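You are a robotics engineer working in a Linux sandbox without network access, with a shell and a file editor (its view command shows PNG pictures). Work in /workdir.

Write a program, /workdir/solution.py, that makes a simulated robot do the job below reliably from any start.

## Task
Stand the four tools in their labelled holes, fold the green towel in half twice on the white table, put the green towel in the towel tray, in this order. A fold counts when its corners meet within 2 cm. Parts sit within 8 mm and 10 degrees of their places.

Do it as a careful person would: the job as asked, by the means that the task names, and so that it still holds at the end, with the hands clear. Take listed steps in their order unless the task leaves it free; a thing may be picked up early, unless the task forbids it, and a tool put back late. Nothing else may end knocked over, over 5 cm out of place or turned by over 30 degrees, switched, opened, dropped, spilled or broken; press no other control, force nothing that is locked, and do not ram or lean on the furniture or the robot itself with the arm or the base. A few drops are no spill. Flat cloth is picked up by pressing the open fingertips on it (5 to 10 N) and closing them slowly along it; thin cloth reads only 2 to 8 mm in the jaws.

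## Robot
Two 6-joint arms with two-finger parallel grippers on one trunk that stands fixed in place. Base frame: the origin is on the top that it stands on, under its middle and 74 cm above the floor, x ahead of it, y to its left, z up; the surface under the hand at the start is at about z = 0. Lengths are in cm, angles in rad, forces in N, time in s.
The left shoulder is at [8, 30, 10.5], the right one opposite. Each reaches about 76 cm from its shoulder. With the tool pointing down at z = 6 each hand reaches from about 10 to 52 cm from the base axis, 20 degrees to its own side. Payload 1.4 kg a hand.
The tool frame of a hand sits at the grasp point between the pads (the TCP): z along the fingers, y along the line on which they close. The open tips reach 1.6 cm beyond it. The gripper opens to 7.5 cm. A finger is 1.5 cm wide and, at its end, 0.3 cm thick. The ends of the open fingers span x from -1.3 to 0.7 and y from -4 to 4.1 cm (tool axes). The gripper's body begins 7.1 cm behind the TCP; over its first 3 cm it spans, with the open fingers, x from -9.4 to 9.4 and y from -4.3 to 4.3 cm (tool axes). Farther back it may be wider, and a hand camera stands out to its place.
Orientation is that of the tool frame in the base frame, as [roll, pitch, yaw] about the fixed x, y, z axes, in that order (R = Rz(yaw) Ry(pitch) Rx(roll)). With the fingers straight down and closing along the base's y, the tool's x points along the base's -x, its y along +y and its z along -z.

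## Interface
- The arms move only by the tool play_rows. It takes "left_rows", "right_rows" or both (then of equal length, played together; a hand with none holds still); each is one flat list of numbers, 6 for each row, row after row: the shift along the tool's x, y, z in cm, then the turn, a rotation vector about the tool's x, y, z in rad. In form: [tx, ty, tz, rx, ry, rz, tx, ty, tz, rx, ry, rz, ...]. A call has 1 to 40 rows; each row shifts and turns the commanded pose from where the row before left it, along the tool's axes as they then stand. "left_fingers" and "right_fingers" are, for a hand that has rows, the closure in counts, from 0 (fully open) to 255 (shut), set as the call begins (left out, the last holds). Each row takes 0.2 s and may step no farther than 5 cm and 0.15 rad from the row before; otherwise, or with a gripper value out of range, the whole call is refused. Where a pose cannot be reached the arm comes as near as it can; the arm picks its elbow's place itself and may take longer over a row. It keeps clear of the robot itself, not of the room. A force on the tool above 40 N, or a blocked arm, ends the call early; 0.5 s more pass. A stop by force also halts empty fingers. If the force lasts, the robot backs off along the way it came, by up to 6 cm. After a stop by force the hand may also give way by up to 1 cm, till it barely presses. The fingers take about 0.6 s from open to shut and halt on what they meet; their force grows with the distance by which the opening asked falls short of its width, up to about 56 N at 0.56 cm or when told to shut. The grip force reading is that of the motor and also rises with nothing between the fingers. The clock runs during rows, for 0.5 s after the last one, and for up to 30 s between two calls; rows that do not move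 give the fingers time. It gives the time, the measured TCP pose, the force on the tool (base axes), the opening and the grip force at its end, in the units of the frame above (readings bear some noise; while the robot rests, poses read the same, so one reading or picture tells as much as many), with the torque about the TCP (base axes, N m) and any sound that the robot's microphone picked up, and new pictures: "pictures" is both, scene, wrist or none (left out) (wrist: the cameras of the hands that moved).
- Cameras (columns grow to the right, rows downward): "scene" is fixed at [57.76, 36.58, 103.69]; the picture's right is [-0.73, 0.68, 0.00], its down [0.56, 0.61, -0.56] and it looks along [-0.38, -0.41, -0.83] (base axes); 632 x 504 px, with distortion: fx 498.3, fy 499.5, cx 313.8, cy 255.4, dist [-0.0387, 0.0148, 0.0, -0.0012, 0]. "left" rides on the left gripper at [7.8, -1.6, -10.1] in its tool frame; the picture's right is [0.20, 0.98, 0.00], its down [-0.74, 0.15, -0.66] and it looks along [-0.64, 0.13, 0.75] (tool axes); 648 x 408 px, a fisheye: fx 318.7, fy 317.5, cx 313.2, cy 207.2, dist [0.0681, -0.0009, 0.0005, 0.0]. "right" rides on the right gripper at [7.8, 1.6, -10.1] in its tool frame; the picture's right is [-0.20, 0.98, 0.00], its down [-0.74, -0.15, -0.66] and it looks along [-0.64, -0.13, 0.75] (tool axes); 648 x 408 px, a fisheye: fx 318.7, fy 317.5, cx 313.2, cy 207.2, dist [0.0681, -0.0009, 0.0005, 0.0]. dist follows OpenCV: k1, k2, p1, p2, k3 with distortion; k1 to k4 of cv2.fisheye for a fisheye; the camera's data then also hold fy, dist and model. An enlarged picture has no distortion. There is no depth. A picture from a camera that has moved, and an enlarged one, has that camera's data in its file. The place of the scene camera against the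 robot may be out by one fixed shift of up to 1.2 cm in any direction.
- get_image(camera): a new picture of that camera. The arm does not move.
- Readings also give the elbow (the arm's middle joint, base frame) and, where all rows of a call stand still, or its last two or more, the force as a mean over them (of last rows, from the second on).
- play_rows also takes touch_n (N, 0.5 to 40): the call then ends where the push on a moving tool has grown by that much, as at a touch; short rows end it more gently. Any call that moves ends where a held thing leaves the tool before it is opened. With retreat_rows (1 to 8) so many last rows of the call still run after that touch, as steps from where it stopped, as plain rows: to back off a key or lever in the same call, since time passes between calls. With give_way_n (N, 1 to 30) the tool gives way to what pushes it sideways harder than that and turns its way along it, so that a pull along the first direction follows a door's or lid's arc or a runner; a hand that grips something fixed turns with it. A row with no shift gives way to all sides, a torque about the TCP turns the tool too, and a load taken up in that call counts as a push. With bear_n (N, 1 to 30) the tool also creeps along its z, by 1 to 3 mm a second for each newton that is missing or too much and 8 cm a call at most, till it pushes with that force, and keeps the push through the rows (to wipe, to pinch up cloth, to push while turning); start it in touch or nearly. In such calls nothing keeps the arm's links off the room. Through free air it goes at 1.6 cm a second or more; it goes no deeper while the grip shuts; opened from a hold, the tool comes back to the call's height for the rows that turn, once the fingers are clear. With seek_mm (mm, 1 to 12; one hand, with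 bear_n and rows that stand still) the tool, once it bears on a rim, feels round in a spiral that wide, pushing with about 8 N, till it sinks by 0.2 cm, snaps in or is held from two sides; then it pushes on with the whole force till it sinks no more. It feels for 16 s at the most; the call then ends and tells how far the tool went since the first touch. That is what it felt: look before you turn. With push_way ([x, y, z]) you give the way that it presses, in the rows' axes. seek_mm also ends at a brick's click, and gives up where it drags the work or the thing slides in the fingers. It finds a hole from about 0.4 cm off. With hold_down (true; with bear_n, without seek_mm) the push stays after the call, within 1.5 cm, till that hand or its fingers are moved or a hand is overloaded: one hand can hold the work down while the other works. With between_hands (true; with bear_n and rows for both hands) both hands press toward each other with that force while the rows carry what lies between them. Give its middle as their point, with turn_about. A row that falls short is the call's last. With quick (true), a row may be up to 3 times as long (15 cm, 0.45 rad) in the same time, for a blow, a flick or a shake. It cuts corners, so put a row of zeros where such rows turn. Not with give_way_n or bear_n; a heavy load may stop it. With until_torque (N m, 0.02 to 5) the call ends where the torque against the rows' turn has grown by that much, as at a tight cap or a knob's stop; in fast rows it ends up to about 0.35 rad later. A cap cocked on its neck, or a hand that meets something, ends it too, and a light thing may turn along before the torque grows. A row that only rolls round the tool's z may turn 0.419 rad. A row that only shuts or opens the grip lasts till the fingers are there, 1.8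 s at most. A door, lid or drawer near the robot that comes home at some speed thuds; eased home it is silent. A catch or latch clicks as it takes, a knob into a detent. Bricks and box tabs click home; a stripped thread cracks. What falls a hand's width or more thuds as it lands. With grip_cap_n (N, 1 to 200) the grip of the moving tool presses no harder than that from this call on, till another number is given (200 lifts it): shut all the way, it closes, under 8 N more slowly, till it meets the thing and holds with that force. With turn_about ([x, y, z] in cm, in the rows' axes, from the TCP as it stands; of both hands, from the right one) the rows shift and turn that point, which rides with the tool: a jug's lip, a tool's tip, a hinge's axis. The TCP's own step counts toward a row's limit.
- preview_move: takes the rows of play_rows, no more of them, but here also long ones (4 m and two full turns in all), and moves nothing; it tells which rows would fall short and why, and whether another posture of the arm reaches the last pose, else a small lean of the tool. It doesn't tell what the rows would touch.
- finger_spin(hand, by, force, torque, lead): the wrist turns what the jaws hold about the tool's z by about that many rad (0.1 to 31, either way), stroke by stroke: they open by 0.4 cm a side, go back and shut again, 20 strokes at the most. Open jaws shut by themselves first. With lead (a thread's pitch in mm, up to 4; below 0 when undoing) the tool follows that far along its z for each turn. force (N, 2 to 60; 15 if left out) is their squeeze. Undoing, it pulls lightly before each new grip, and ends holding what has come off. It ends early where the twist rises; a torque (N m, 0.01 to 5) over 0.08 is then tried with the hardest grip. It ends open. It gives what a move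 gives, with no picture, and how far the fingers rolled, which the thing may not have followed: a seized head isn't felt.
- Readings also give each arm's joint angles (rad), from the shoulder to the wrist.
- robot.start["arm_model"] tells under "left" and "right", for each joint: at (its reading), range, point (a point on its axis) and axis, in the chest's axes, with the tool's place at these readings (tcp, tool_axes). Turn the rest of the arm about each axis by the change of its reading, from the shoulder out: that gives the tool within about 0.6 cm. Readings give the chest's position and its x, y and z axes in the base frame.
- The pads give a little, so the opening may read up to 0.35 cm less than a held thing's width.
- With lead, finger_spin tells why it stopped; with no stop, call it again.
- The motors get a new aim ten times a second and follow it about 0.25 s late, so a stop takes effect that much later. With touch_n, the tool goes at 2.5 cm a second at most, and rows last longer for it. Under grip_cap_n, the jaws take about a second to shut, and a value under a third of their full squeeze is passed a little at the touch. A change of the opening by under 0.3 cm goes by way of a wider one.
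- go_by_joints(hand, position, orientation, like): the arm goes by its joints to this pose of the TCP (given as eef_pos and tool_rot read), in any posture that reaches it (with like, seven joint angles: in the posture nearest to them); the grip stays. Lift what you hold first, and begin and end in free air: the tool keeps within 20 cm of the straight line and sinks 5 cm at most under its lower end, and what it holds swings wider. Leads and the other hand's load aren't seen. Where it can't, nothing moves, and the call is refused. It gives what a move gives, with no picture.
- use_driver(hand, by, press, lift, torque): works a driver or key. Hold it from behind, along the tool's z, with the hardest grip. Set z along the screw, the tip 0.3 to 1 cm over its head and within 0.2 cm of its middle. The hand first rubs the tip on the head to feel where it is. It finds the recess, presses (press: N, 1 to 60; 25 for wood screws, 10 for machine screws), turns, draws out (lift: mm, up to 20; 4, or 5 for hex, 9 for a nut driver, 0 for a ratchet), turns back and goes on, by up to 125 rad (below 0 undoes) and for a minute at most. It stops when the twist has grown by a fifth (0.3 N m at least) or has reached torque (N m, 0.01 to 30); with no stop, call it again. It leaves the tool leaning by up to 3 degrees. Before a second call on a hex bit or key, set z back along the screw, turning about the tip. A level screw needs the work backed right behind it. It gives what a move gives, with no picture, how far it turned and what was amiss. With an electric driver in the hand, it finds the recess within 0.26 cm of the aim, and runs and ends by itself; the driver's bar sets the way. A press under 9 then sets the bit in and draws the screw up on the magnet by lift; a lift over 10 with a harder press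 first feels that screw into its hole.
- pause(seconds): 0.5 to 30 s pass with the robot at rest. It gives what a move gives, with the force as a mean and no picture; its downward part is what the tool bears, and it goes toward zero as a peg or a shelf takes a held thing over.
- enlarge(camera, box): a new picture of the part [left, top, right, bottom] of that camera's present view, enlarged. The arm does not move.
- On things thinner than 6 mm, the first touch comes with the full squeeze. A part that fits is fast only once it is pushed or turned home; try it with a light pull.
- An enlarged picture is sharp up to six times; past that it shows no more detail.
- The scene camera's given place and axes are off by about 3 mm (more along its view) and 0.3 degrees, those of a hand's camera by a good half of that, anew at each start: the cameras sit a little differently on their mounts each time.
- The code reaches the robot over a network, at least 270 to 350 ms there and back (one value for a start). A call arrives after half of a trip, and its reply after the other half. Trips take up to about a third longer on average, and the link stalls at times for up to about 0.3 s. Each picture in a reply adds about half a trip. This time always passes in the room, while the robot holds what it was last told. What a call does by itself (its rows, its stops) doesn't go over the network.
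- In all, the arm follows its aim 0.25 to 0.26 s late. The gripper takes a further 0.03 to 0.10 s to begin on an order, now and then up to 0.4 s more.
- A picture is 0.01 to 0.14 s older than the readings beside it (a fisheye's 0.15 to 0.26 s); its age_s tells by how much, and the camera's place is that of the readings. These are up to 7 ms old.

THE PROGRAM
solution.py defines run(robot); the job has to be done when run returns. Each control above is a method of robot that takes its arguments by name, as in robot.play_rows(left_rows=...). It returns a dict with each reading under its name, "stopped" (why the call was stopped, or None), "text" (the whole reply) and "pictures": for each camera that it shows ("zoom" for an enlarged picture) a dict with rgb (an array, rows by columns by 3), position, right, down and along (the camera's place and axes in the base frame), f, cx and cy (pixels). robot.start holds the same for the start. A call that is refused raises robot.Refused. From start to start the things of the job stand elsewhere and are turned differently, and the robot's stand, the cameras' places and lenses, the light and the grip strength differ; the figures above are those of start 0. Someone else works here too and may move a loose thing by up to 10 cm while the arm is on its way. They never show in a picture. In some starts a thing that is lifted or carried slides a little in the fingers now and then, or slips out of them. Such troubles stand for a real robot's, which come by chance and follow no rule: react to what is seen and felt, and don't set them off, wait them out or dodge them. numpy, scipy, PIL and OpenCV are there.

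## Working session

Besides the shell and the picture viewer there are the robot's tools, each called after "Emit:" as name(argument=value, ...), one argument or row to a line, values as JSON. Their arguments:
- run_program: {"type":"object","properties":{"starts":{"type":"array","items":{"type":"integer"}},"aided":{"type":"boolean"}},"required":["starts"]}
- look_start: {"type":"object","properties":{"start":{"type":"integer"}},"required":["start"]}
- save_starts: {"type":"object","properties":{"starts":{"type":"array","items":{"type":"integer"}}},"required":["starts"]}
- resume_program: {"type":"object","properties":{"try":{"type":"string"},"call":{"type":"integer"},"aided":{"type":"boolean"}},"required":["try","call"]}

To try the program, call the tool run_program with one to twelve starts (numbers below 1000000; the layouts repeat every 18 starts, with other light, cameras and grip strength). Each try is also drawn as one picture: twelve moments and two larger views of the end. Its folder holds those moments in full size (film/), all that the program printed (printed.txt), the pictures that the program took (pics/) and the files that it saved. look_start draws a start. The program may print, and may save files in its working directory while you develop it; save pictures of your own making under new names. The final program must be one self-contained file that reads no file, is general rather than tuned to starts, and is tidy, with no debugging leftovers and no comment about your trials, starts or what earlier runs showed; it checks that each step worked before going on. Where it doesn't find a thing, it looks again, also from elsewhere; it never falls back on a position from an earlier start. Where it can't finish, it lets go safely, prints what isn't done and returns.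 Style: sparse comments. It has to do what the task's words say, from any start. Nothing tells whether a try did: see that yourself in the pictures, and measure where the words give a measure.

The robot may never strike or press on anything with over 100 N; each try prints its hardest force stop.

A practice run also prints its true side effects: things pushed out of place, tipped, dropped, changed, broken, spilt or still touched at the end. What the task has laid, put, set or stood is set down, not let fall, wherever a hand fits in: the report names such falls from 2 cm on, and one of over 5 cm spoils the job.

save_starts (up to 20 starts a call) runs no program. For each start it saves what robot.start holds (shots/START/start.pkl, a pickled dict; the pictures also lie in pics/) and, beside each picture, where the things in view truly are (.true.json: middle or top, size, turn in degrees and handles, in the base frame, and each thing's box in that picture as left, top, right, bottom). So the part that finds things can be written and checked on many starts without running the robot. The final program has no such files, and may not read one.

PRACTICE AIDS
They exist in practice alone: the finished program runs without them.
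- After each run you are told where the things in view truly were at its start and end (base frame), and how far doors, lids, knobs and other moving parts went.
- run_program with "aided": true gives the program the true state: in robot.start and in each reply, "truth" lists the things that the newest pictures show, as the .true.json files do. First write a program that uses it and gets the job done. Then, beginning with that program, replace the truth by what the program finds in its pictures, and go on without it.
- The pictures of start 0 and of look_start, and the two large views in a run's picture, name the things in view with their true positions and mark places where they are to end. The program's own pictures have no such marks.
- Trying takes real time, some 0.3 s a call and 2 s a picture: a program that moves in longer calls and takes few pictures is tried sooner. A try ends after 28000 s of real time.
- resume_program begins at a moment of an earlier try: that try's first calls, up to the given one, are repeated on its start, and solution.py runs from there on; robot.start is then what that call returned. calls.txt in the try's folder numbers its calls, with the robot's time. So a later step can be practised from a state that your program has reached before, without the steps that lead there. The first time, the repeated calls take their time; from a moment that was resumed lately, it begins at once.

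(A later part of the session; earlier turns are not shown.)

```bash
cd /workdir && cat src/40_things.py src/22_fit.py
```

```text
class Tool:
    """Its frame sits in the middle of its foot, z along the tool."""

    def __init__(self, name, colour, radius, length, solids, grip, hole):
        self.name, self.colour, self.radius, self.length = name, colour, radius, length
        self.solids, self.grip, self.hole = solids, grip, hole
        self.points = np.vstack([points for points, _ in solids])
        self.colour_middle = np.mean(next(points for points, coloured in solids if coloured), 0)


CLEANER = Tool("plate cleaner", "teal", 1.75, 11.6,
               [(lathe((0, 1.5), (0.3, 1.75), (4.15, 1.75)), 0), (lathe((4.15, 1.75), (7.1, 1.75)), 1),
                (lathe((7.1, 1.75), (7.7, 1.7), (8.3, 1.35), (8.7, 0.9)), 0), (lathe((8.7, 0.92), (10.05, 0.92)), 1),
                (lathe((10.05, 0.33), (11.3, 0.33), (11.6, 0.1)), 1)], 7.0, 0)
GLUE = Tool("bed glue", "purple", 1.3, 9.2,
            [(lathe((0, 1.3), (1.4, 1.3)), 0), (lathe((1.4, 1.3), (9.05, 1.3), (9.2, 1.15)), 1)], 7.6, 1)
NEEDLES = Tool("needle tube", "orange", 0.9, 7.4,
               [(lathe((0, 0.75), (0.15, 0.9), (6.35, 0.9)), 1), (lathe((6.35, 0.95), (7.4, 0.95)), 0)], 6.3, 2)
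BRUSH = Tool("brush", "red", 0.7, 13.0,
             [(lathe((0, 0.55), (0.15, 0.7), (9.0, 0.7)), 1), (box_corners([-0.35, 0, 11], [0.35, 0.65, 2]), 1),
              (box_corners([0.6, 0, 11.15], [0.6, 0.5, 1.65]), 0)], 7.5, 3)
TOOLS = (NEEDLES, GLUE, CLEANER, BRUSH)

# Rack frame: on the table under the block's middle, x toward the labels, y from the widest hole to the narrowest.
RACK_TOP, HOLE_DEPTH = 3.4, 3.0
HOLES = np.array([[0, y, RACK_TOP] for y in (-6.72, -1.87, 2.63, 7.03)])
HOLE_RADII = (1.9, 1.45, 1.06, 0.86)
RACK_SOLIDS = [(box_corners([0.95, 0, 0.15], [3.38, 9.75, 0.15]), 1),
               (np.vstack([box_corners([0, 0, RACK_TOP / 2], half + (RACK_TOP / 2,))
                           for half in ((2.4, 8.95), (2.1, 9.25))]), 1)]


def lying(foot, direction):
    along = heading(direction)
    return Pose(foot, np.column_stack([UP, np.cross(along, UP), along]))


def is_standing(pose):
    return pose.rot[2, 2] > 0.7


def hidden_by(view, others, point):
    """What the hand, and those tools that are nearer than the point, may hide."""
    masks = [grown(view.covered_by(pose.to_world(tool.points)), 0.4 * view.scale(pose.pos))
             for tool, pose in others.items() if norm((pose.pos - view.pos)[:2]) < norm((point - view.pos)[:2])]
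    return np.any(masks + [view.blind], 0)


def tool_cue(view, tool, point, others):
    scale = view.scale(point)
    mask = grown(colour_mask(view, tool.colour), 2 + 0.1 * scale) & colour_mask(view, tool.colour, 0.6)
    mask = closed(mask, 1 + 0.2 * scale)
    return Silhouette(view, tool.solids, mask, hidden_by(view, others, point) & ~grown(mask, 1))


def fit_tool(cue, guess, height, spread, blurs=(6, 3, 1.5)):
    """Fits the tool's pose, turning it about the point this high on its axis."""
    lift = vec(0, 0, height)
    shifted = Silhouette(cue.view, [(points - lift, coloured) for points, coloured in cue.solids], cue.mask, cue.hidden)
    pose = fit_pose([shifted], Pose(guess.to_world(lift), guess.rot), spread, blurs)
    return Pose(pose.to_world(-lift), pose.rot)


def find_tool(view, tool, others, doubt=0.0, rack=None):
    """The tool's pose on the table or the rack, or None; doubt (cm) is that of the camera's height."""
    best, least = None, 0.6
    for blob in blobs(closed(colour_mask(view, tool.colour), 3) & ~view.blind, 25)[:4]:
        pixels = pixels_of(blob)
        middle = view.on_level(pixels.mean(0), tool.colour_middle[2])
        flat = view.on_level(pixels, RACK_TOP + tool.radius)
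        if rack is None or block(rack, RACK_SOLIDS[1][0])(flat.mean(0)) > tool.radius + 0.1:
            flat = view.on_level(pixels, tool.radius)
        guesses = [] if tool is BRUSH else [Pose(at(middle, 0), np.eye(3))]
        axis = bearing(np.linalg.eigh(np.cov(flat[:, :2].T))[1][:, 1])
        for direction in (axis, axis + np.pi):
            guesses.append(lying(flat.mean(0) - tool.colour_middle[2] * heading(direction), direction))
        for guess in guesses:
            scale = view.scale(guess.pos)
            if not on_table(guess.to_world(tool.colour_middle), -3 * doubt) or len(pixels) < 1.5 * scale ** 2:
                continue
            cue = tool_cue(view, tool, guess.pos, others)
            spread = [2, 2, doubt, 0.06 * doubt, 0.06 * doubt, 0 if is_standing(guess) else 0.5]
            pose = fit_tool(cue, guess, tool.length / 2, spread, (0.6 * scale, 0.25 * scale, 1.5))
            overlap, in_sight = cue.agreement(pose)
            score = overlap + (0.08 if is_standing(pose) else 0) - max(0, 0.6 - in_sight)
            if score > least and abs(pose.pos[2] - guess.pos[2]) < 3:
                best, least = pose, score
        if least > 0.85:
            break
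    return best


def stands_in_hole(view, tool, seat, others):
    cue = tool_cue(view, tool, seat.pos, others)
    sunk, showing = (view.covered_by(seat.to_world(lathe((low, tool.radius + 0.4), (high, tool.radius + 0.4))))
                     for low, high in ((-1, HOLE_DEPTH + 1), (HOLE_DEPTH + 1, tool.length + 1)))
    cue.hidden |= sunk & ~showing
    pose = fit_tool(cue, seat, HOLE_DEPTH, [0.1, 0.1, 0.5, 0.03, 0.03, 0])
    note("in hole?", tool.name, pose.pos - seat.pos, np.degrees(pose.rot[:2, 2]), np.round(cue.agreement(pose), 2))
    return cue.agreement(pose)[0] > 0.55 and norm(pose.pos - seat.pos) < 1.5 and pose.rot[2, 2] > 0.97


def rack_cue(view, others):
    blue = ndimage.binary_fill_holes(closed(colour_mask(view, "blue"), 3))
    unsure = (hsv_of(view)[2] < 0.13) | view.blind
    for tool, pose in others.items():
        unsure |= grown(view.covered_by(pose.to_world(tool.points)), 0.8 * view.scale(pose.pos))
    return Silhouette(view, RACK_SOLIDS, blue, unsure & ~blue)


def hole_contrast(view, rack, hole, shifts):
    """How much darker it is inside the hole's rim than outside, for each shift of the hole along the rack's top."""
    shade = np.log(cv2.GaussianBlur(view.rgb[..., :2].mean(2).astype(np.float32), (0, 0), 0.7) + 6)
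    inner, outer = (view.project(rack.to_world(HOLES[hole] + shifts[:, None] + lathe((0, radius))))
                    for radius in (HOLE_RADII[hole] - 0.14, HOLE_RADII[hole] + 0.04))
    in_sight = sample(colour_mask(view, "blue").astype(np.float32), outer)
    steps = np.tanh((sample(shade, outer) - sample(shade, inner)) / 0.8)
    return (steps * in_sight).mean(1) / np.maximum(in_sight.mean(1), 0.5)


def find_hole(view, rack, hole, slack=0.5):
    steps = np.arange(-slack, slack, 0.025)
    shifts = np.array([[x, y, 0] for x in steps for y in steps])
    contrast = hole_contrast(view, rack, hole, shifts)
    shift = shifts[contrast >= contrast.max() - 0.03].mean(0)
    return rack.to_world(HOLES[hole] + shift), float(contrast.max())


def find_rack(view, others, doubt=0.0):
    cue = rack_cue(view, others)
    for blob in blobs(cue.mask & (hsv_of(view)[1] > 0.4), 200)[:3]:
        flat = view.on_level(pixels_of(blob), RACK_TOP / 2)
        if not on_table(flat.mean(0)):
            continue
        across = bearing(np.linalg.eigh(np.cov(flat[:, :2].T))[1][:, 0])
        poses = [fit_pose([cue], Pose(at(flat.mean(0), 0), turn(UP * yaw)),
                          [3, 3, doubt, 0.08 * doubt, 0.08 * doubt, 0.3], (10, 6, 3, 1.5))
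                 for yaw in (across, across + np.pi)]
        scores = [np.mean([find_hole(view, pose, hole, 0.3)[1] for hole in range(len(HOLES))]) for pose in poses]
        pose = poses[int(np.argmax(scores))]
        note("rack", pose.pos, np.round(scores, 2), cue.agreement(pose)[0])
        if cue.agreement(pose)[0] > 0.8 and max(scores) > 0.1:
            return pose
    return None


def lathe(*rings):
    """Points of a round, convex solid from (height, radius) pairs."""
    angles = np.linspace(0, 2 * np.pi, 20, endpoint=False)
    return np.array([[r * np.cos(a), r * np.sin(a), z] for z, r in rings for a in angles])


def box_corners(centre, half):
    return np.asarray(centre) + np.array([[x, y, z] for x in (-1, 1) for y in (-1, 1) for z in (-1, 1)]) * half


def beyond_hull(corners, points):
    """Signed distance of 2-D points from the convex hull of corners, negative inside."""
    hull = corners[cv2.convexHull(corners.astype(np.float32), returnPoints=False)[:, 0]]
    edges = unit(np.roll(hull, -1, 0) - hull)
    normals = np.c_[edges[:, 1], -edges[:, 0]]
    return (points @ normals.T - (hull * normals).sum(1)).max(-1)


class Silhouette:
    """Compares convex solids, each coloured (1) or not (0), with a colour mask."""

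    def __init__(self, view, solids, mask, hidden):
        self.view, self.solids, self.mask, self.hidden = view, solids, mask, hidden

    def drawn(self, pose, pixels, blur):
        shade = np.zeros(len(pixels))
        eye = pose.to_local(self.view.pos)
        for points, coloured in sorted(self.solids, key=lambda solid: -norm(solid[0].mean(0) - eye)):
            cover = 0.5 - 0.5 * np.tanh(0.85 * beyond_hull(self.view.project(pose.to_world(points)), pixels) / blur)
            shade += cover * (coloured - shade)
        return shade

    def surroundings(self, pose, margin):
        corners = self.view.project(pose.to_world(np.vstack([points for points, _ in self.solids])))
        low, high = np.clip([corners.min(0) - margin, corners.max(0) + margin], 0, self.view.size - 1)
        return low + np.random.default_rng(0).random((9000, 2)) * (high - low)

    def errors_near(self, pose, blur):
        pixels = self.surroundings(pose, 3 * blur + 3)
        known = sample(cv2.GaussianBlur((~self.hidden).astype(np.float32), (0, 0), blur), pixels)
        seen = sample(cv2.GaussianBlur((self.mask & ~self.hidden).astype(np.float32), (0, 0), blur), pixels)
        seen, drawn = seen / np.maximum(known, 0.1), self.drawn(pose, pixels, blur)
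        telling = np.flatnonzero((known > 0.8) & (abs(seen + drawn - 1) < 0.94))[:900]
        weight = 30 / np.sqrt(len(telling) + 50)
        return lambda p: weight * (self.drawn(p, pixels[telling], blur) - seen[telling])

    def agreement(self, pose):
        """Overlap of model and mask, and the share of the model that is in sight."""
        pixels = self.surroundings(pose, 3)
        column, row = np.round(pixels).astype(int).T
        drawn, seen, known = self.drawn(pose, pixels, 1.0) > 0.5, self.mask[row, column], ~self.hidden[row, column]
        both = (drawn & seen & known).sum()
        return both / (((drawn | seen) & known).sum() + 1), both / (drawn.sum() + 1)


class Landmarks:
    """Points of a model with the pixels at which they are seen."""

    def __init__(self, view, points, pixels):
        self.errors = lambda pose: 6 * (view.project(pose.to_world(points)) - pixels).ravel()

    def errors_near(self, pose, blur):
        return self.errors


def fit_pose(cues, guess, spread, blurs=(6, 3, 1.5), start=None):
    """The pose that suits the cues; spread is the guess's doubt along and about x, y, z (0 is fixed)."""
    spread = np.asarray(spread, float)
    free = spread > 0

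    def pose_of(x):
        change = np.zeros(6)
        change[free] = x * spread[free]
        return Pose(guess.pos + change[:3], turn(change[3:]) @ guess.rot)

    start = start or guess
    x = np.r_[start.pos - guess.pos, rotvec(start.rot @ guess.rot.T)][free] / spread[free]
    for blur in blurs:
        terms = [cue.errors_near(pose_of(x), blur) for cue in cues]
        x = x + least_squares(lambda d: np.concatenate([x + d] + [term(pose_of(x + d)) for term in terms]),
                              np.zeros_like(x), max_nfev=12, xtol=1e-3, ftol=1e-3).x
    return pose_of(x)
```

```bash
cd /workdir && cat src/50_tools.py
```

```text
PAD = vec(-0.3, 0, 0)
TOOL_GRIP_N = 45
HOLE_SEARCH = [(0, 0), (0, 0), (-0.35, 0), (0.35, 0), (0, 0.3), (0, -0.3), (-0.7, 0), (0.7, 0),
               (-0.4, 0.35), (0.4, -0.35), (0.4, 0.35), (-0.4, -0.35), (-1.05, 0), (1.05, 0)]


def aligning(a, b):
    """The least rotation that takes direction a to direction b."""
    axis = np.cross(a, b)
    return turn(unit(axis) * np.arctan2(norm(axis), a @ b))


def tool_in_hand(pose, hand):
    return Pose(hand.to_local(pose.pos), hand.rot.T @ pose.rot)


def hand_holding(pose, held):
    rot = pose.rot @ held.rot.T
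    return Pose(pose.pos - rot @ held.pos, rot)


def load_of(tool, held):
    heights = np.linspace(tool.radius, tool.length - tool.radius, 7)
    return held.to_world(heights[:, None] * UP), np.full(len(heights), tool.radius)


def upright_at(point):
    return [Pose(point, turn(UP * yaw)) for yaw in np.radians(np.arange(0, 360, 10))]


class TopGrip:
    """Takes a standing tool from above."""

    def __init__(self, tool, yaw, tilt, cost):
        self.tool, self.yaw, self.tilt, self.cost = tool, yaw, tilt, cost
        self.jaws, self.rise = 2 * tool.radius + 2.4, tool.length - tool.grip + 3.2

    def pose(self, where, tilt=None):
        rot = pointing(self.yaw, self.tilt if tilt is None else tilt)
        return Pose(where.to_world(self.tool.grip * UP) - rot @ PAD, rot)


class SideGrip:
    """Takes a lying tool, the fingers slanting toward its foot (or its head if reversed), tips just off the table."""

    def __init__(self, tool, along, tilt, cost, lean=0.0, reverse=False):
        self.tool, self.along, self.tilt, self.cost, self.lean, self.reverse = tool, along, tilt, cost, lean, reverse
        self.jaws, self.rise = 2 * tool.radius + 2.2, tool.radius + 3.8

    def pose(self, where, tilt=None):
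        yaw = bearing(where.rot[:, 2]) + (0 if self.reverse else np.pi)
        rot = turn(self.lean * where.rot[:, 2]) @ pointing(yaw, self.tilt if tilt is None else tilt)
        tips = where.to_world((self.along + 0.4) * UP) - UP * min(self.tool.radius - 0.1 - 2 * abs(self.lean), 1.2)
        return Pose(tips - min((rot @ vec(x, 0, z) for x, z, _ in FINGER[:2]), key=lambda tip: tip[2]), rot)


class Transfer:
    """A way to move a tool: the grip, the hand's pose at the far end and the least room at either end."""

    def __init__(self, grip=None, goal=None, room=-9.0, score=-99.0):
        self.grip, self.goal, self.room, self.score = grip, goal, room, score


def best_of(transfers):
    return max(transfers, key=lambda transfer: transfer.score, default=Transfer())


class ToolJob:
    def __init__(self, rig, heap=()):
        self.rig, self.arm, self.heap = rig, rig.right, list(heap)
        self.rack, self.loose, self.placed, self.held = None, {}, {}, None
        self.handled, self.failures = [], dict.fromkeys(TOOLS, 0)

    def others(self, tool=None):
        return {other: pose for other, pose in {**self.loose, **self.placed}.items() if other is not tool}

    def obstacles(self, without=None):
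        found = [rod(pose.to_world(0.5 * UP), pose.to_world((tool.length - tool.radius + 0.2) * UP), tool.radius)
                 for tool, pose in self.others(without).items()]
        return found + ([] if self.rack is None else [block(self.rack, RACK_SOLIDS[1][0])])

    def space(self, opening, without=None, held=None):
        return Space(self.arm, self.obstacles(without) + self.heap, opening, held and load_of(without, held))

    def mouth(self, tool):
        return self.rack.to_world(HOLES[tool.hole])

    def views(self):
        """Pictures of the table with the doubt in their camera's place, the handiest first."""
        for middle, half in (((29, -41), (20, 21)), ((28, 5), (22, 28)), ((0, -45), (16, 18))):
            spots = Map(np.subtract(middle, half), np.add(middle, half), 5.0).xy.reshape(-1, 2)
            self.rig.stand_aside(self.arm, [at(spot, 2) for spot in spots], self.obstacles() + self.heap)
            yield self.rig.zoom(box_corners(at(middle, 5), at(half, 5))), 0.0
        for yaw, reach in ((-0.6, 22), (-1.1, 18), (0.1, 24), (0.9, 24), (-0.4, 33), (-1.7, 18)):
            lookout = Pose(self.arm.base + reach * heading(yaw) + 22 * UP, pointing(yaw, 0.4))
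            self.rig.travel(self.space(FULL_OPENING), lookout, jaws=FULL_OPENING, rest=1)
            yield self.rig.hand_view(self.arm), 0.5

    def survey(self):
        """Finds the rack and every tool that is not yet in its hole."""
        self.loose = {}
        for view, doubt in self.views():
            for tool in [tool for tool in (CLEANER, GLUE, NEEDLES, BRUSH) if tool not in self.others()]:
                seat = self.rack and Pose(self.mouth(tool) - HOLE_DEPTH * UP, np.eye(3))
                if seat and tool in self.handled and stands_in_hole(view, tool, seat, self.others()):
                    self.placed[tool] = seat
                elif (pose := find_tool(view, tool, self.others(), doubt, self.rack)) is not None:
                    self.loose[tool] = pose
            self.rack = self.rack or find_rack(view, self.others(), doubt)
            if self.rack is not None and len(self.others()) == len(TOOLS):
                break
        note("survey", {t.name: (p.to_world([0, 0, t.length / 2]), round(np.degrees(bearing(p.rot[:, 2])) + 90)) for t, p in self.loose.items()}, [t.name for t in self.placed])
        if self.rack is None:
            raise Failed("the rack is not to be seen")

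    def room_to_pick(self, grip):
        grasp = grip.pose(self.loose[grip.tool])
        if min(self.arm.margin(grasp), self.arm.margin(grasp.raised(grip.rise))) < 0.04:
            return -9.0
        space = self.space(grip.jaws, grip.tool)
        return min(space.room(grasp.raised(height)) for height in (0, 2, grip.rise))

    def best_goal(self, tool, held, places, roll=0.0):
        """The best hand pose that brings the held tool to one of the places."""
        space, options = self.space(2 * tool.radius + 1.6, tool), []
        for place in places:
            goal = hand_holding(place, held)
            depth = HOLE_DEPTH if place.pos[2] > HOLE_DEPTH else 0
            spare = min(self.arm.margin(goal.raised(height)) for height in (-depth, 1))
            if spare > 0.03:
                room = min(space.room(goal.raised(height)) for height in (0.2 - depth, -depth / 3, 1.5))
                score = min(room, 1.5) + 3 * min(spare, 0.12) - 0.2 * abs(self.arm.inverse(goal)[5] - roll)
                if not is_standing(place):
                    score -= abs(wrap(bearing(-place.rot[:, 2]) - bearing(goal.pos - self.arm.base)))
                options.append(Transfer(None, goal, room, score))
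        return best_of(options)

    def plan(self, groups, places):
        """The best transfer by the roomiest grip of any of the groups."""
        options = []
        for grips in groups:
            room, grip = max(((min(self.room_to_pick(grip), 1.6), grip) for grip in grips),
                             key=lambda option: option[0] - option[1].cost)
            if room > 0:
                where = self.loose[grip.tool]
                grasp = grip.pose(where)
                end = self.best_goal(grip.tool, tool_in_hand(where, grasp), places, self.arm.inverse(grasp)[5])
                options.append(Transfer(grip, end.goal, min(room, end.room), room - grip.cost + end.score))
        return best_of(options)

    def free_spots(self, tool):
        spots = [vec(x, y, 0) for x in range(28, 41, 4) for y in range(-48, -23, 4)]
        gaps = self.obstacles(tool) + self.heap
        return sorted(spots, key=lambda spot: 0.1 * norm(spot - [34, -38, 0]) - min(12, *(g(spot) for g in gaps)))[:2]

    def standing_places(self, tool):
        return [place for spot in self.free_spots(tool) for place in upright_at(spot)]

    def lying_places(self, tool):
        spot = self.free_spots(tool)[0] + tool.radius * UP
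        inward = bearing(self.arm.base - spot) + np.linspace(-1.5, 1.5, 11)
        return [lying(spot - tool.length / 2 * heading(direction), direction) for direction in inward]

    def plan_upright(self, tool):
        """Into its hole, or first onto the table for a fallen tool that can stand there."""
        where = self.loose[tool]
        if is_standing(where):
            outward = bearing(where.pos - self.arm.base)
            groups = [[TopGrip(tool, outward + off, tilt, 0.4 * abs(off) + 1.5 * tilt)
                       for off in np.radians(np.arange(-90, 91, 15))] for tilt in (0, 0.15, 0.3, 0.45)]
        else:
            spots = (4.8, 5.5) if tool is BRUSH else (tool.grip - 0.7,)
            groups = [[SideGrip(tool, along, tilt, 0.7 - tilt)] for tilt in (0.68, 0.6, 0.52, 0.4) for along in spots]
        direct = is_standing(where) or tool is BRUSH
        return self.plan(groups, upright_at(self.mouth(tool)) if direct else self.standing_places(tool))

    def plan_clearing(self, tool):
        """To a spot where the hand has room to take the lying tool at a slant."""
        ways = list(product((0.45, 0.3, 0.6, 0.15), (0, 0.25, -0.2, 0.5), (0, 0.14, -0.14)))
        groups = [[SideGrip(tool, tool.length * part, tilt, abs(tilt) + abs(part - 0.45) + 2 * abs(lean), lean, reverse)
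                   for part, tilt, lean in ways] for reverse in (False, True)]
        return self.plan(groups, self.lying_places(tool))

    def sight_hole(self, tool, entry):
        """Where the hole is by this posture's own readings, which err alike each time."""
        above, jaws = self.arm.eased(entry.raised(1.0), 0.02), 2 * tool.radius + 2.2
        self.rig.travel(self.space(max(jaws, self.arm.opening)), above, jaws=jaws)
        self.rig.settle({self.arm: above}, 0.5)
        view = self.rig.hand_view(self.arm)
        cue, spread = rack_cue(view, self.others()), [0.8, 0.8, 0.5, 0.03, 0.03, 0.05]
        rack = fit_pose([cue], self.rack, spread, (14, 8, 4, 2))
        found = {other.hole: find_hole(view, rack, other.hole, 0.7) for other in TOOLS if other not in self.placed}
        holes = [hole for hole, (centre, contrast) in found.items()
                 if contrast > 0.35 and view.shows(view.project(centre), 22)]
        if holes:
            marks = Landmarks(view, HOLES[holes], view.project([found[hole][0] for hole in holes]))
            rack = fit_pose([cue, marks], self.rack, spread, (3,), start=rack)
        mouth, contrast = find_hole(view, rack, tool.hole)
        note("hole", tool.name, holes, mouth - self.mouth(tool), mouth - rack.to_world(HOLES[tool.hole]), np.degrees(rack.rot[:2, 2]), contrast, np.round(cue.agreement(rack), 2))
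        if contrast < 0.2:
            raise Failed(f"the hole for the {tool.name} is not to be seen")
        return mouth, unit(mouth - view.pos), unit(UP + rack.rot[:, 2])

    def pick(self, grip):
        rig, arm, tool = self.rig, self.arm, grip.tool
        where = self.loose[tool]
        lookouts = [arm.eased(grip.pose(where, tilt).raised(grip.rise), 0.02) for tilt in (0.25, grip.tilt)]
        space = self.space(max(arm.opening, grip.jaws))
        steeper = grip.tilt > 0.35 and lookouts[0] is not None and space.room(lookouts[0]) > 1.5
        rig.travel(space, lookouts[0 if steeper else 1], jaws=grip.jaws, rest=1)
        seen = find_tool(rig.hand_view(arm), tool, self.others(tool), 0.5, self.rack)
        note("seen", tool.name, seen and (seen.to_world(tool.grip * UP) - where.to_world(tool.grip * UP), np.degrees(seen.rot[:, 2] - where.rot[:, 2])))
        if seen is None or norm(seen.pos - where.pos) > 2.5 or seen.rot[:, 2] @ where.rot[:, 2] < 0.95:
            raise Failed(f"the {tool.name} is no longer where it was")
        grasp = grip.pose(seen)
        if is_standing(where):
            rig.go(arm, grasp.raised(grip.rise - 0.5), grasp.raised(1.0), step=1.2, touch_n=12)
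            rig.settle({arm: grasp}, 0.12)
        else:
            rig.go(arm, grasp.raised(grip.rise - 1.5), grasp.raised(1.0), step=1.2)
            rig.settle({arm: grasp.raised(1.0)}, 0.15)
            if rig.go(arm, grasp.raised(-2.0 if tool.radius < 1.2 else 0), step=0.2, touch_n=4)["stopped"]:
                note("table at", arm.pose.pos - grasp.pos, arm.force)
                seen = seen.raised(arm.pose.pos[2] - grasp.pos[2])
        self.handled.append(tool)
        rig.go(arm, arm.pose, jaws=0, grip_cap_n=TOOL_GRIP_N, rest=6)
        note("gripped", arm.opening, arm.pose.pos - grasp.pos, arm.force)
        self.check_hold(tool)
        self.held = tool_in_hand(seen, arm.pose)
        del self.loose[tool]
        rig.go(arm, arm.pose.raised(3), step=1.0)

    def holds(self, tool):
        return abs(self.arm.opening + 0.1 - 2 * tool.radius) < 0.55

    def check_hold(self, tool):
        if not self.holds(tool):
            raise Failed(f"the {tool.name} is not in the fingers")

    def sight_held(self, tool):
        """Looks at how the tool sits in the fingers, which centre it between them."""
        self.check_hold(tool)
        view, hand, held = self.rig.hand_view(self.arm), self.arm.pose, self.held
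        slanted = held.rot[2, 2] > -0.8
        pinch = held.to_local(vec(0, 0, 1) if slanted else PAD)[2]
        pivot = held.to_world(pinch * UP)
        guess = held.turned(aligning(held.rot[:, 2], unit(held.rot[:, 2] * [1, 0, 1])), pivot).moved([0, -pivot[1], 0])
        view.pos, view.rot = guess.to_local(hand.to_local(view.pos)), guess.rot.T @ hand.rot.T @ view.rot
        cue = tool_cue(view, tool, np.zeros(3), {})
        spread = [0, 0.15, 0.2, 0, 0.03, 0.05] if slanted else [0.2, 0.2, 0.2, 0.015, 0.015, 0]
        seen = fit_tool(cue, Pose(np.zeros(3), np.eye(3)), pinch, spread, (10, 5, 2.5, 1.5))
        note("held", guess.pos, seen.pos, np.degrees(seen.rot[:2, 2]), np.round(cue.agreement(seen), 2))
        self.held = Pose(guess.to_world(seen.pos), guess.rot @ seen.rot) if cue.agreement(seen)[0] > 0.6 else guess

    def carry(self, tool, goal):
        self.check_hold(tool)
        self.rig.travel(self.space(self.arm.opening, tool, self.held), self.arm.eased(goal, 0.02), step=2.5, rest=1)

    def plumb(self, rot, foot, normal=UP):
        """The hand's pose, turned about as rot, with the held tool upright and its foot at this point."""
        rot = aligning(rot @ self.held.rot[:, 2], normal) @ rot
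        return Pose(foot - rot @ self.held.pos, rot)

    def insert(self, tool, rot, mouth, sight, normal):
        """A camera is least sure along its line of sight; where the foot meets the rack, that doubt is settled."""
        rig, arm = self.rig, self.arm
        self.carry(tool, self.plumb(rot, mouth + 2.2 * UP))
        across = unit(rot[:, 1] * [1, 1, 0])
        for attempt, (ahead, aside) in enumerate(HOLE_SEARCH):
            if attempt % 6 < 2:
                self.sight_held(tool)
            entry = self.plumb(rot, mouth + ahead * np.cross(across, UP) + aside * across, normal)
            if attempt == 0:
                rig.go(arm, arm.eased(entry.moved(1.5 * normal), 0.01), entry.moved(0.8 * normal), step=0.6, swing=0.05)
            rig.settle({arm: entry.moved(0.8 * normal)})
            rig.go(arm, arm.pose.moved(-(HOLE_DEPTH + 2.5) * normal), step=0.3, touch_n=8)
            depth = (entry.pos - arm.pose.pos) @ normal
            note("lowered", depth, arm.force, arm.opening, truth_of(tool))
            if attempt == 0 and depth < 1.6:
                mouth = mouth - sight * depth / (sight @ normal)
            elif 0.7 < depth < HOLE_DEPTH - 0.5:
                rig.go(arm, arm.pose, rest=10, bear_n=8, push_way=(-normal @ arm.pose.rot).tolist())
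                depth = (entry.pos - arm.pose.pos) @ normal
                note("pushed", depth, arm.pose.pos - entry.pos, arm.force, arm.opening, truth_of(tool))
            self.check_hold(tool)
            if depth > HOLE_DEPTH - 1.0:
                return
            rig.go(arm, arm.eased(arm.pose.moved((max(depth, 0) + 0.9) * normal), 0.01), step=0.6, rest=1)
        raise Failed(f"the {tool.name} does not go into its hole")

    def let_go(self):
        rig, arm = self.rig, self.arm
        self.held = None
        rig.go(arm, arm.pose, jaws=min(arm.opening + 1.6, FULL_OPENING), rest=3)
        away = UP if arm.pose.rot[2, 2] < -0.75 else unit(0.3 * UP - arm.pose.rot[:, 2])
        path = [arm.eased(arm.pose.moved(distance * away), 0.02) for distance in (1.2, 2.4, 3.6)]
        rig.go(arm, arm.pose, *takewhile(bool, path), step=1.5)

    def set_down(self, tool, goal):
        self.carry(tool, goal.raised(2.0))
        if is_standing(Pose(goal.pos, goal.rot @ self.held.rot)):
            foot = goal.to_world(self.held.pos)
            self.sight_held(tool)
            goal = self.plumb(goal.rot, foot)
            self.rig.go(self.arm, goal.raised(1.5), step=0.6, swing=0.05)
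        self.rig.go(self.arm, goal.raised(-1.8), step=0.25, touch_n=4)
        note("set down", self.arm.pose.pos - goal.pos, truth_of(tool))
        self.let_go()

    def free_hand(self, tool):
        """Sets down what is still in the fingers."""
        if self.held is None or not self.holds(tool):
            return self.let_go()
        ends = [] if tool is BRUSH else [self.best_goal(tool, self.held, self.standing_places(tool))]
        if not ends or ends[0].room < 0.3:
            ends.append(self.best_goal(tool, self.held, self.lying_places(tool)))
        if best_of(ends).goal is None:
            raise Failed(f"there is no place to set the {tool.name} down")
        self.set_down(tool, best_of(ends).goal)

    def choose(self):
        """Tools on the rack come first, then standing ones, since they are in the way of the others."""
        def rank(tool):
            where = self.loose[tool]
            return self.failures[tool] // 2, where.pos[2] < RACK_TOP, not is_standing(where), tool is BRUSH

        plans = {}
        for tool in [tool for tool in TOOLS if tool in self.loose and rank(tool) == min(map(rank, self.loose))]:
            plans[tool] = self.plan_upright(tool)
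            if plans[tool].room > 0.9:
                break
        return max(plans.items(), key=lambda item: item[1].room)

    def advance(self, tool, plan):
        standing = is_standing(self.loose[tool])
        note("plan", tool.name, plan.room, plan.grip and {k: round(v, 2) for k, v in vars(plan.grip).items() if k != "tool"}, plan.goal and self.arm.inverse(plan.goal))
        direct = standing or tool is BRUSH
        if not standing and plan.room < 0.9 and self.handled.count(tool) % 3 < 2:
            clearing = self.plan_clearing(tool)
            note("clearing", clearing.room, clearing.grip and {k: round(v, 2) for k, v in vars(clearing.grip).items() if k != "tool"})
            if clearing.room > plan.room:
                plan, direct = clearing, False
        if plan.room < 0.1:
            raise Failed(f"there is no room to move the {tool.name}")
        if not direct:
            self.pick(plan.grip)
            return self.set_down(tool, plan.goal)
        hole = self.sight_hole(tool, plan.goal)
        self.pick(plan.grip)
        self.insert(tool, plan.goal.rot, *hole)
        seat = Pose(self.arm.pose.to_world(self.held.pos), self.arm.pose.rot @ self.held.rot)
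        self.let_go()
        if not stands_in_hole(self.rig.hand_view(self.arm), tool, seat, self.others()):
            self.loose[tool] = seat
            raise Failed(f"the {tool.name} does not seem to stand in its hole")
        self.placed[tool] = Pose(self.mouth(tool) - HOLE_DEPTH * UP, aligning(seat.rot[:, 2], UP) @ seat.rot)

    def run(self):
        for _ in range(20):
            if len(self.placed) < len(TOOLS):
                self.survey()
            if not self.loose or min(self.failures[tool] for tool in self.loose) >= 5:
                break
            tool, plan = self.choose()
            try:
                self.advance(tool, plan)
            except Failed as problem:
                print("Trying again:", problem)
                self.failures[tool] += 1
                self.free_hand(tool)

    def undone(self):
        return [f"the {tool.name} is not in its hole" for tool in TOOLS if tool not in self.placed]
```

```bash
cd /workdir && cat dev/lib.py build.py m.py dev/ed.py; cat runs/008_start4/printed.txt | cut -c1-420; python3 m.py v/m.png 3 0.8 runs/008_start4/pics/104_zoom.png runs/008_start4/pics/130_zoom.png runs/008_start4/pics/155_zoom.png runs/008_start4/pics/106_right.png runs/008_start4/pics/133_right.png runs/008_start4/pics/157_right.png
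```

```text
import glob,pickle,json,os,sys
_src=''.join(open(f).read() for f in sorted(glob.glob('/workdir/src/*.py')))
exec(compile(_src,'/workdir/dev/_all.py','exec'))
open('/workdir/dev/_all.py','w').write(_src)
np.set_printoptions(precision=2,suppress=True,linewidth=200)
def load(s): return pickle.load(open(f'/workdir/shots/{s}/start.pkl','rb'))
def truth(s,cam='scene'): return {t['name']:t for t in json.load(open(f'/workdir/shots/{s}/pics/000_{cam}.true.json'))['things']}
def pic(path):
    d=json.load(open(path[:-4]+'.json')); d['rgb']=cv2.imread(path)[:,:,::-1].copy(); return d
def save(name,rgb): cv2.imwrite('/workdir/v/'+name+'.png',rgb[:,:,::-1] if rgb.ndim==3 else rgb)
def tile(ims,cols):
    ims=[i if i.ndim==3 else np.dstack([i]*3) for i in ims]
    h=max(i.shape[0] for i in ims); w=max(i.shape[1] for i in ims)
    ims=[cv2.copyMakeBorder(i,0,h-i.shape[0],0,w-i.shape[1],0) for i in ims]
    while len(ims)%cols: ims.append(np.zeros_like(ims[0]))
    return np.vstack([np.hstack(ims[i:i+cols]) for i in range(0,len(ims),cols)])
def poly(im,px,col=(255,0,0),closed=True,th=1):
    cv2.polylines(im,[np.round(np.clip(px,-3000,3000)*16).astype(np.int32)],closed,col,th,cv2.LINE_AA,4)
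def note(*a): print(*a)
def rundir(k): return glob.glob('/workdir/runs/%03d_*'%k)[0] if isinstance(k,int) else '/workdir/runs/%03d_start%d'%k
def readlog(k,decode=True):
    out=[]
    with open(rundir(k)+'/log.pkl','rb') as f:
        while True:
            try: e=pickle.load(f)
            except Exception: break
            if decode:
                for p in e[3]['pictures'].values(): p['rgb']=cv2.imdecode(p['rgb'],1)
            out.append(e)
    return out
def tr(r): return {t['name']:t for t in r.get('truth') or []}
def label(im,s): cv2.putText(im,str(s),(4,16),0,0.55,(255,0,0),2); return im
def hview(L,n,side='right'):
    v=View(L[n][3]['pictures'][side]); m=n
    while side+'_eef_pos' not in L[m][3]: m-=1
    arm=Arm(side,L[0][3]); arm.read(L[m][3]); o=arm.opening
    v.blind=grown(np.any([v.covered_by(arm.pose.to_world(p)) for p in [finger_points(o,1),finger_points(o,-1),PALM]],0),5)
    return v,arm
def crop(v,pts,draw,scale=3,pad=25,mask=None):
    px=v.project(pts); lo=np.maximum(px.min(0)-pad,0).astype(int); hi=np.minimum(px.max(0)+pad,v.size).astype(int)
    im=v.rgb[lo[1]:hi[1],lo[0]:hi[0]]; im=np.clip(im*(190/np.percentile(v.rgb,90)),0,255).astype(np.uint8)
    im=cv2.resize(im,None,fx=scale,fy=scale,interpolation=cv2.INTER_CUBIC)
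    if mask is not None:
        m=cv2.resize(mask[lo[1]:hi[1],lo[0]:hi[0]].astype(np.uint8),None,fx=scale,fy=scale,interpolation=cv2.INTER_NEAREST)
        cv2.drawContours(im,cv2.findContours(m,cv2.RETR_LIST,cv2.CHAIN_APPROX_NONE)[0],-1,(0,255,0),1)
    for p in draw: poly(im,(cv2.convexHull(v.project(p).astype(np.float32))[:,0]-lo+0.5)*scale-0.5,(0,0,255))
    return im
class Fake:
    """kinematics only"""
    def __init__(s,d):
        s.start=d; s.arms={n:Arm(n,d) for n in ('left','right')}; s.rows=0; s.worst=9
    def get_image(s,camera): return {'pictures':s.start['pictures']}
    def play_rows(s,**k):
        r={'stopped':None}
        for n,a in s.arms.items():
            for row in np.reshape(k.get(n+'_rows',[]),(-1,6)):
                a.pose=Pose(a.pose.to_world(row[:3]),a.pose.rot@turn(row[3:])); s.rows+=1; s.worst=min(s.worst,a.margin(a.pose))
            if n+'_fingers' in k: a.opening=7.5*(1-k[n+'_fingers']/255)
            q=np.zeros(7); q[a.USED]=a.inverse(a.pose)*a.sign+a.ZERO
            r.update({n+'_eef_pos':a.pose.pos,n+'_tool_rot':Rotation.from_matrix(a.pose.rot).as_euler('xyz'),n+'_joint angles':q,n+'_ft_force':[0,0,0],n+'_gripper_width':a.opening})
        return r
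import glob,sys,re
# build.py final | build.py dev [experiment file]
src=''.join(open(f).read() for f in sorted(glob.glob('/workdir/src/*.py')))
if sys.argv[1]=='final':
    src=''.join(l for l in src.splitlines(True) if not re.match(r'\s*note\(',l) and not l.rstrip().endswith('#DEV'))
    src=src.rstrip()+'\n'
else:
    src+=open('/workdir/dev/log.py').read()
    if len(sys.argv)>2: src+='\n'+open(sys.argv[2]).read()
    src+='''
_run = run
def run(robot):
    global ROBOT
    ROBOT = Logged(robot); t = _tm.time()
    try: _run(ROBOT)
    finally: print('real time %.0f cpu %.0f' % (_tm.time() - t, _tm.process_time()))
'''
compile(src,'solution.py','exec')
open('/workdir/solution.py','w').write(src)
import sys,cv2,numpy as np
# usage: m.py out cols scale files...
out,cols,sc=sys.argv[1],int(sys.argv[2]),float(sys.argv[3])
ims=[]
for f in sys.argv[4:]:
    im=cv2.imread(f)
    if im is None: continue
    im=cv2.resize(im,None,fx=sc,fy=sc,interpolation=cv2.INTER_AREA if sc<1 else cv2.INTER_CUBIC)
    p=f.split('/')
    cv2.putText(im,(p[1][4:]+' ' if p[0]=='runs' else '')+p[-1][:-4],(4,14),0,0.45,(0,0,255),1)
    ims.append(im)
h=max(i.shape[0] for i in ims); w=max(i.shape[1] for i in ims)
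ims=[cv2.copyMakeBorder(i,0,h-i.shape[0],0,w-i.shape[1],0) for i in ims]
while len(ims)%cols: ims.append(np.zeros_like(ims[0]))
cv2.imwrite(out,np.vstack([np.hstack(ims[i:i+cols]) for i in range(0,len(ims),cols)]))
def sub(f,*pairs):
    p='/workdir/src/'+f; s=open(p).read()
    for a,b in zip(pairs[::2],pairs[1::2]):
        assert s.count(a)==1,(s.count(a),a)
        s=s.replace(a,b)
    open(p,'w').write(s)
def setdef(f,name,new):
    """replace a function or method by name"""
    import re
    p='/workdir/src/'+f; L=open(p).read().split('\n')
    idx=[i for i,l in enumerate(L) if re.match(r'\s*(def|class) '+name+r'\b',l)]; assert len(idx)==1,(name,idx)
    i=idx[0]; ind=len(L[i])-len(L[i].lstrip()); j=i+1
    while j<len(L) and (not L[j].strip() or len(L[j])-len(L[j].lstrip())>ind): j+=1
    while not L[j-1].strip(): j-=1
    if not new.strip():
        while not L[i-1].strip() and i>0: i-=1
    L[i:j]=new.strip('\n').split('\n') if new.strip() else []
    open(p,'w').write('\n'.join(L))
[1 0s] route 1 1 2 0.14
[3 168s] scene shift [ 0.32 -0.03  0.32] [True, True]
[5 168s] 294.76 [(array([ 29.69, -19.53]), 86), (array([33.6 ,  4.54]), 95), (array([22.27,  1.27]), 101), (array([ 16.41, -10.89]), 136)]
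[5 168s] route 0 0 0 2.42
[7 177s] match [1. 1.] 0.916
[12 183s] touch right [-0.16 -0.36  1.88] [-0.4 -0.6  0.5]
[12 183s] match [0. 0.] 0.921
[18 190s] touch right [-0.16 -0.13  2.46] [-3.  -4.2 -2.2]
[20 199s] pinched right 0.29 [0.03 0.09 0.79] [1.43 1.93 7.51] ([[21.3, -13.7, 0.1], [30.3, -19.5, 1.0], [29.2, 4.0, 0.1], [23.9, 1.3, 0.1]], 0.23, 5.8)
[21 206s] carried [(array([35.67, -1.28, 49.73]), 0.29, array([-0.68, -0.41, -1.86]))] ([[34.7, -7.3, 5.8], [38.2, -0.3, 11.9], [41.2, 1.4, 49.2], [40.9, -3.2, 30.7]], 0.08, 51.3)
[22 214s] carried [(array([ 34.95, -51.26,   1.2 ]), 0.29, array([-2.4,  2.6,  0.8]))] ([[33.5, -17.9, 0.2], [35.6, -14.6, 0.1], [42.2, -52.6, 0.1], [42.2, -33.3, 0.2]], 0.36, 5.0)
[24 218s] carried [(array([ 35.25, -51.47,   6.56]), 3.0, array([ 1.5, -0.8,  0.1]))] ([[33.5, -17.9, 0.1], [35.8, -14.5, 0.3], [42.2, -52.5, 0.1], [42.3, -33.4, 0.2]], 0.37, 4.9)
[24 218s] route 0 0 0 0.885
[27 221s] 456.48 [(array([ 34.4 , -53.61]), 112), (array([ 42.14, -52.18]), 92), (array([ 42.11, -33.35]), 97), (array([ 35.58, -14.77]), 97), (array([ 29.15, -15.64]), 129), (array([ 21.85, -23.38]), 95)]
[27 221s] route 0 0 0 2.173
[29 227s] match [-0.7 -0.2] 0.926
[34 236s] touch right [-0.04 -0.    0.53] [2.5 1.3 1.2]
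[34 236s] match [0.3 0.2] 0.919
[39 242s] touch right [-0.33 -0.13  0.42] [-0.9 -0.3 -1. ]
[41 251s] pinched right 0.27 [-0.18 -0.24  0.27] [0.72 0.37 7.14] ([[33.5, -18.0, 0.1], [35.2, -14.7, 1.2], [41.8, -52.4, 0.1], [43.1, -33.3, 0.3]], 0.37, 4.5)
[42 258s] carried [(array([35.62, -2.08, 50.18]), 0.19, array([0.63, 0.22, 1.09]))] ([[37.9, -2.7, 24.9], [35.6, -1.7, 50.9], [36.9, 5.4, 13.0], [39.5, -7.6, 4.2]], 0.14, 50.9)
[43 267s] carried [(array([ 35.82, -51.26,   1.28]), 0.19, array([-3.5,  2.6, -0.3]))] ([[32.9, -29.4, 1.2], [36.2, -52.1, 0.5], [31.9, -16.0, 0.3], [35.8, -13.2, 0.4]], 0.4, 3.8)
[45 270s] carried [(array([ 35.89, -51.36,   6.81]), 2.98, array([-0.4,  0.8, -1.3]))] ([[32.8, -29.4, 1.2], [35.1, -52.7, 0.4], [31.9, -15.9, 0.3], [35.8, -13.1, 0.4]], 0.41, 3.8)
[45 270s] route 0 0 0 1.024
[48 274s] 485.52 [(array([ 21.13, -29.51]), 108), (array([ 34.74, -52.6 ]), 87), (array([ 45.23, -20.43]), 90), (array([ 35.75, -13.39]), 99)]
[48 274s] route 0 0 0 2.048
[50 280s] match [-0.1  0.4] 0.964
[55 287s] touch right [0.08 0.06 0.29] [0.7 0.6 1. ]
[55 287s] match [-0.1  0.4] 0.964
[57 296s] pinched right 0.23 [ 0.19 -0.08  0.18] [0.96 0.26 7.27] ([[32.8, -29.4, 1.1], [35.3, -52.4, 0.5], [31.9, -15.4, 0.2], [36.4, -14.1, 0.1]], 0.41, 3.6)
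[58 303s] carried [(array([35.76, -1.94, 50.21]), 0.21, array([-0.02, -0.76, -1.79]))] ([[31.3, 0.1, 12.3], [44.6, -5.3, 5.9], [37.3, 1.9, 27.2], [35.5, -0.3, 49.9]], 0.14, 51.2)
[59 311s] carried [(array([ 35.66, -51.14,   0.95]), 0.21, array([ 2.3, -1.5,  0.3]))] ([[27.2, -21.0, 0.1], [44.8, -14.0, 0.1], [34.2, -30.6, 0.2], [37.4, -50.1, 0.5]], 0.46, 3.1)
[61 314s] carried [(array([ 35.7 , -51.31,   6.43]), 3.01, array([-1. ,  0.6, -1.1]))] ([[27.2, -21.1, 0.1], [44.8, -14.0, 0.1], [34.2, -30.6, 0.2], [36.4, -50.3, 1.7]], 0.46, 2.8)
[61 314s] route 0 0 0 0.07
[63 316s] match [2.5 1.2] 0.564
real time 307 cpu 2
Traceback (most recent call last):
  File "solution.py", line 1379, in run
    try: _run(ROBOT)
         ~~~~^^^^^^^
  File "solution.py", line 1366, in run
    H.pinch(R, s, a.inset(2.2)); H.pinch(L, s, c.inset(2.2))
    ~~~~~~~^^^^^^^^^^^^^^^^^^^^
  File "solution.py", line 1275, in pinch
    raise Failed("the towel is no longer as it was")
<run_path>.Failed: the towel is no longer as it was
```

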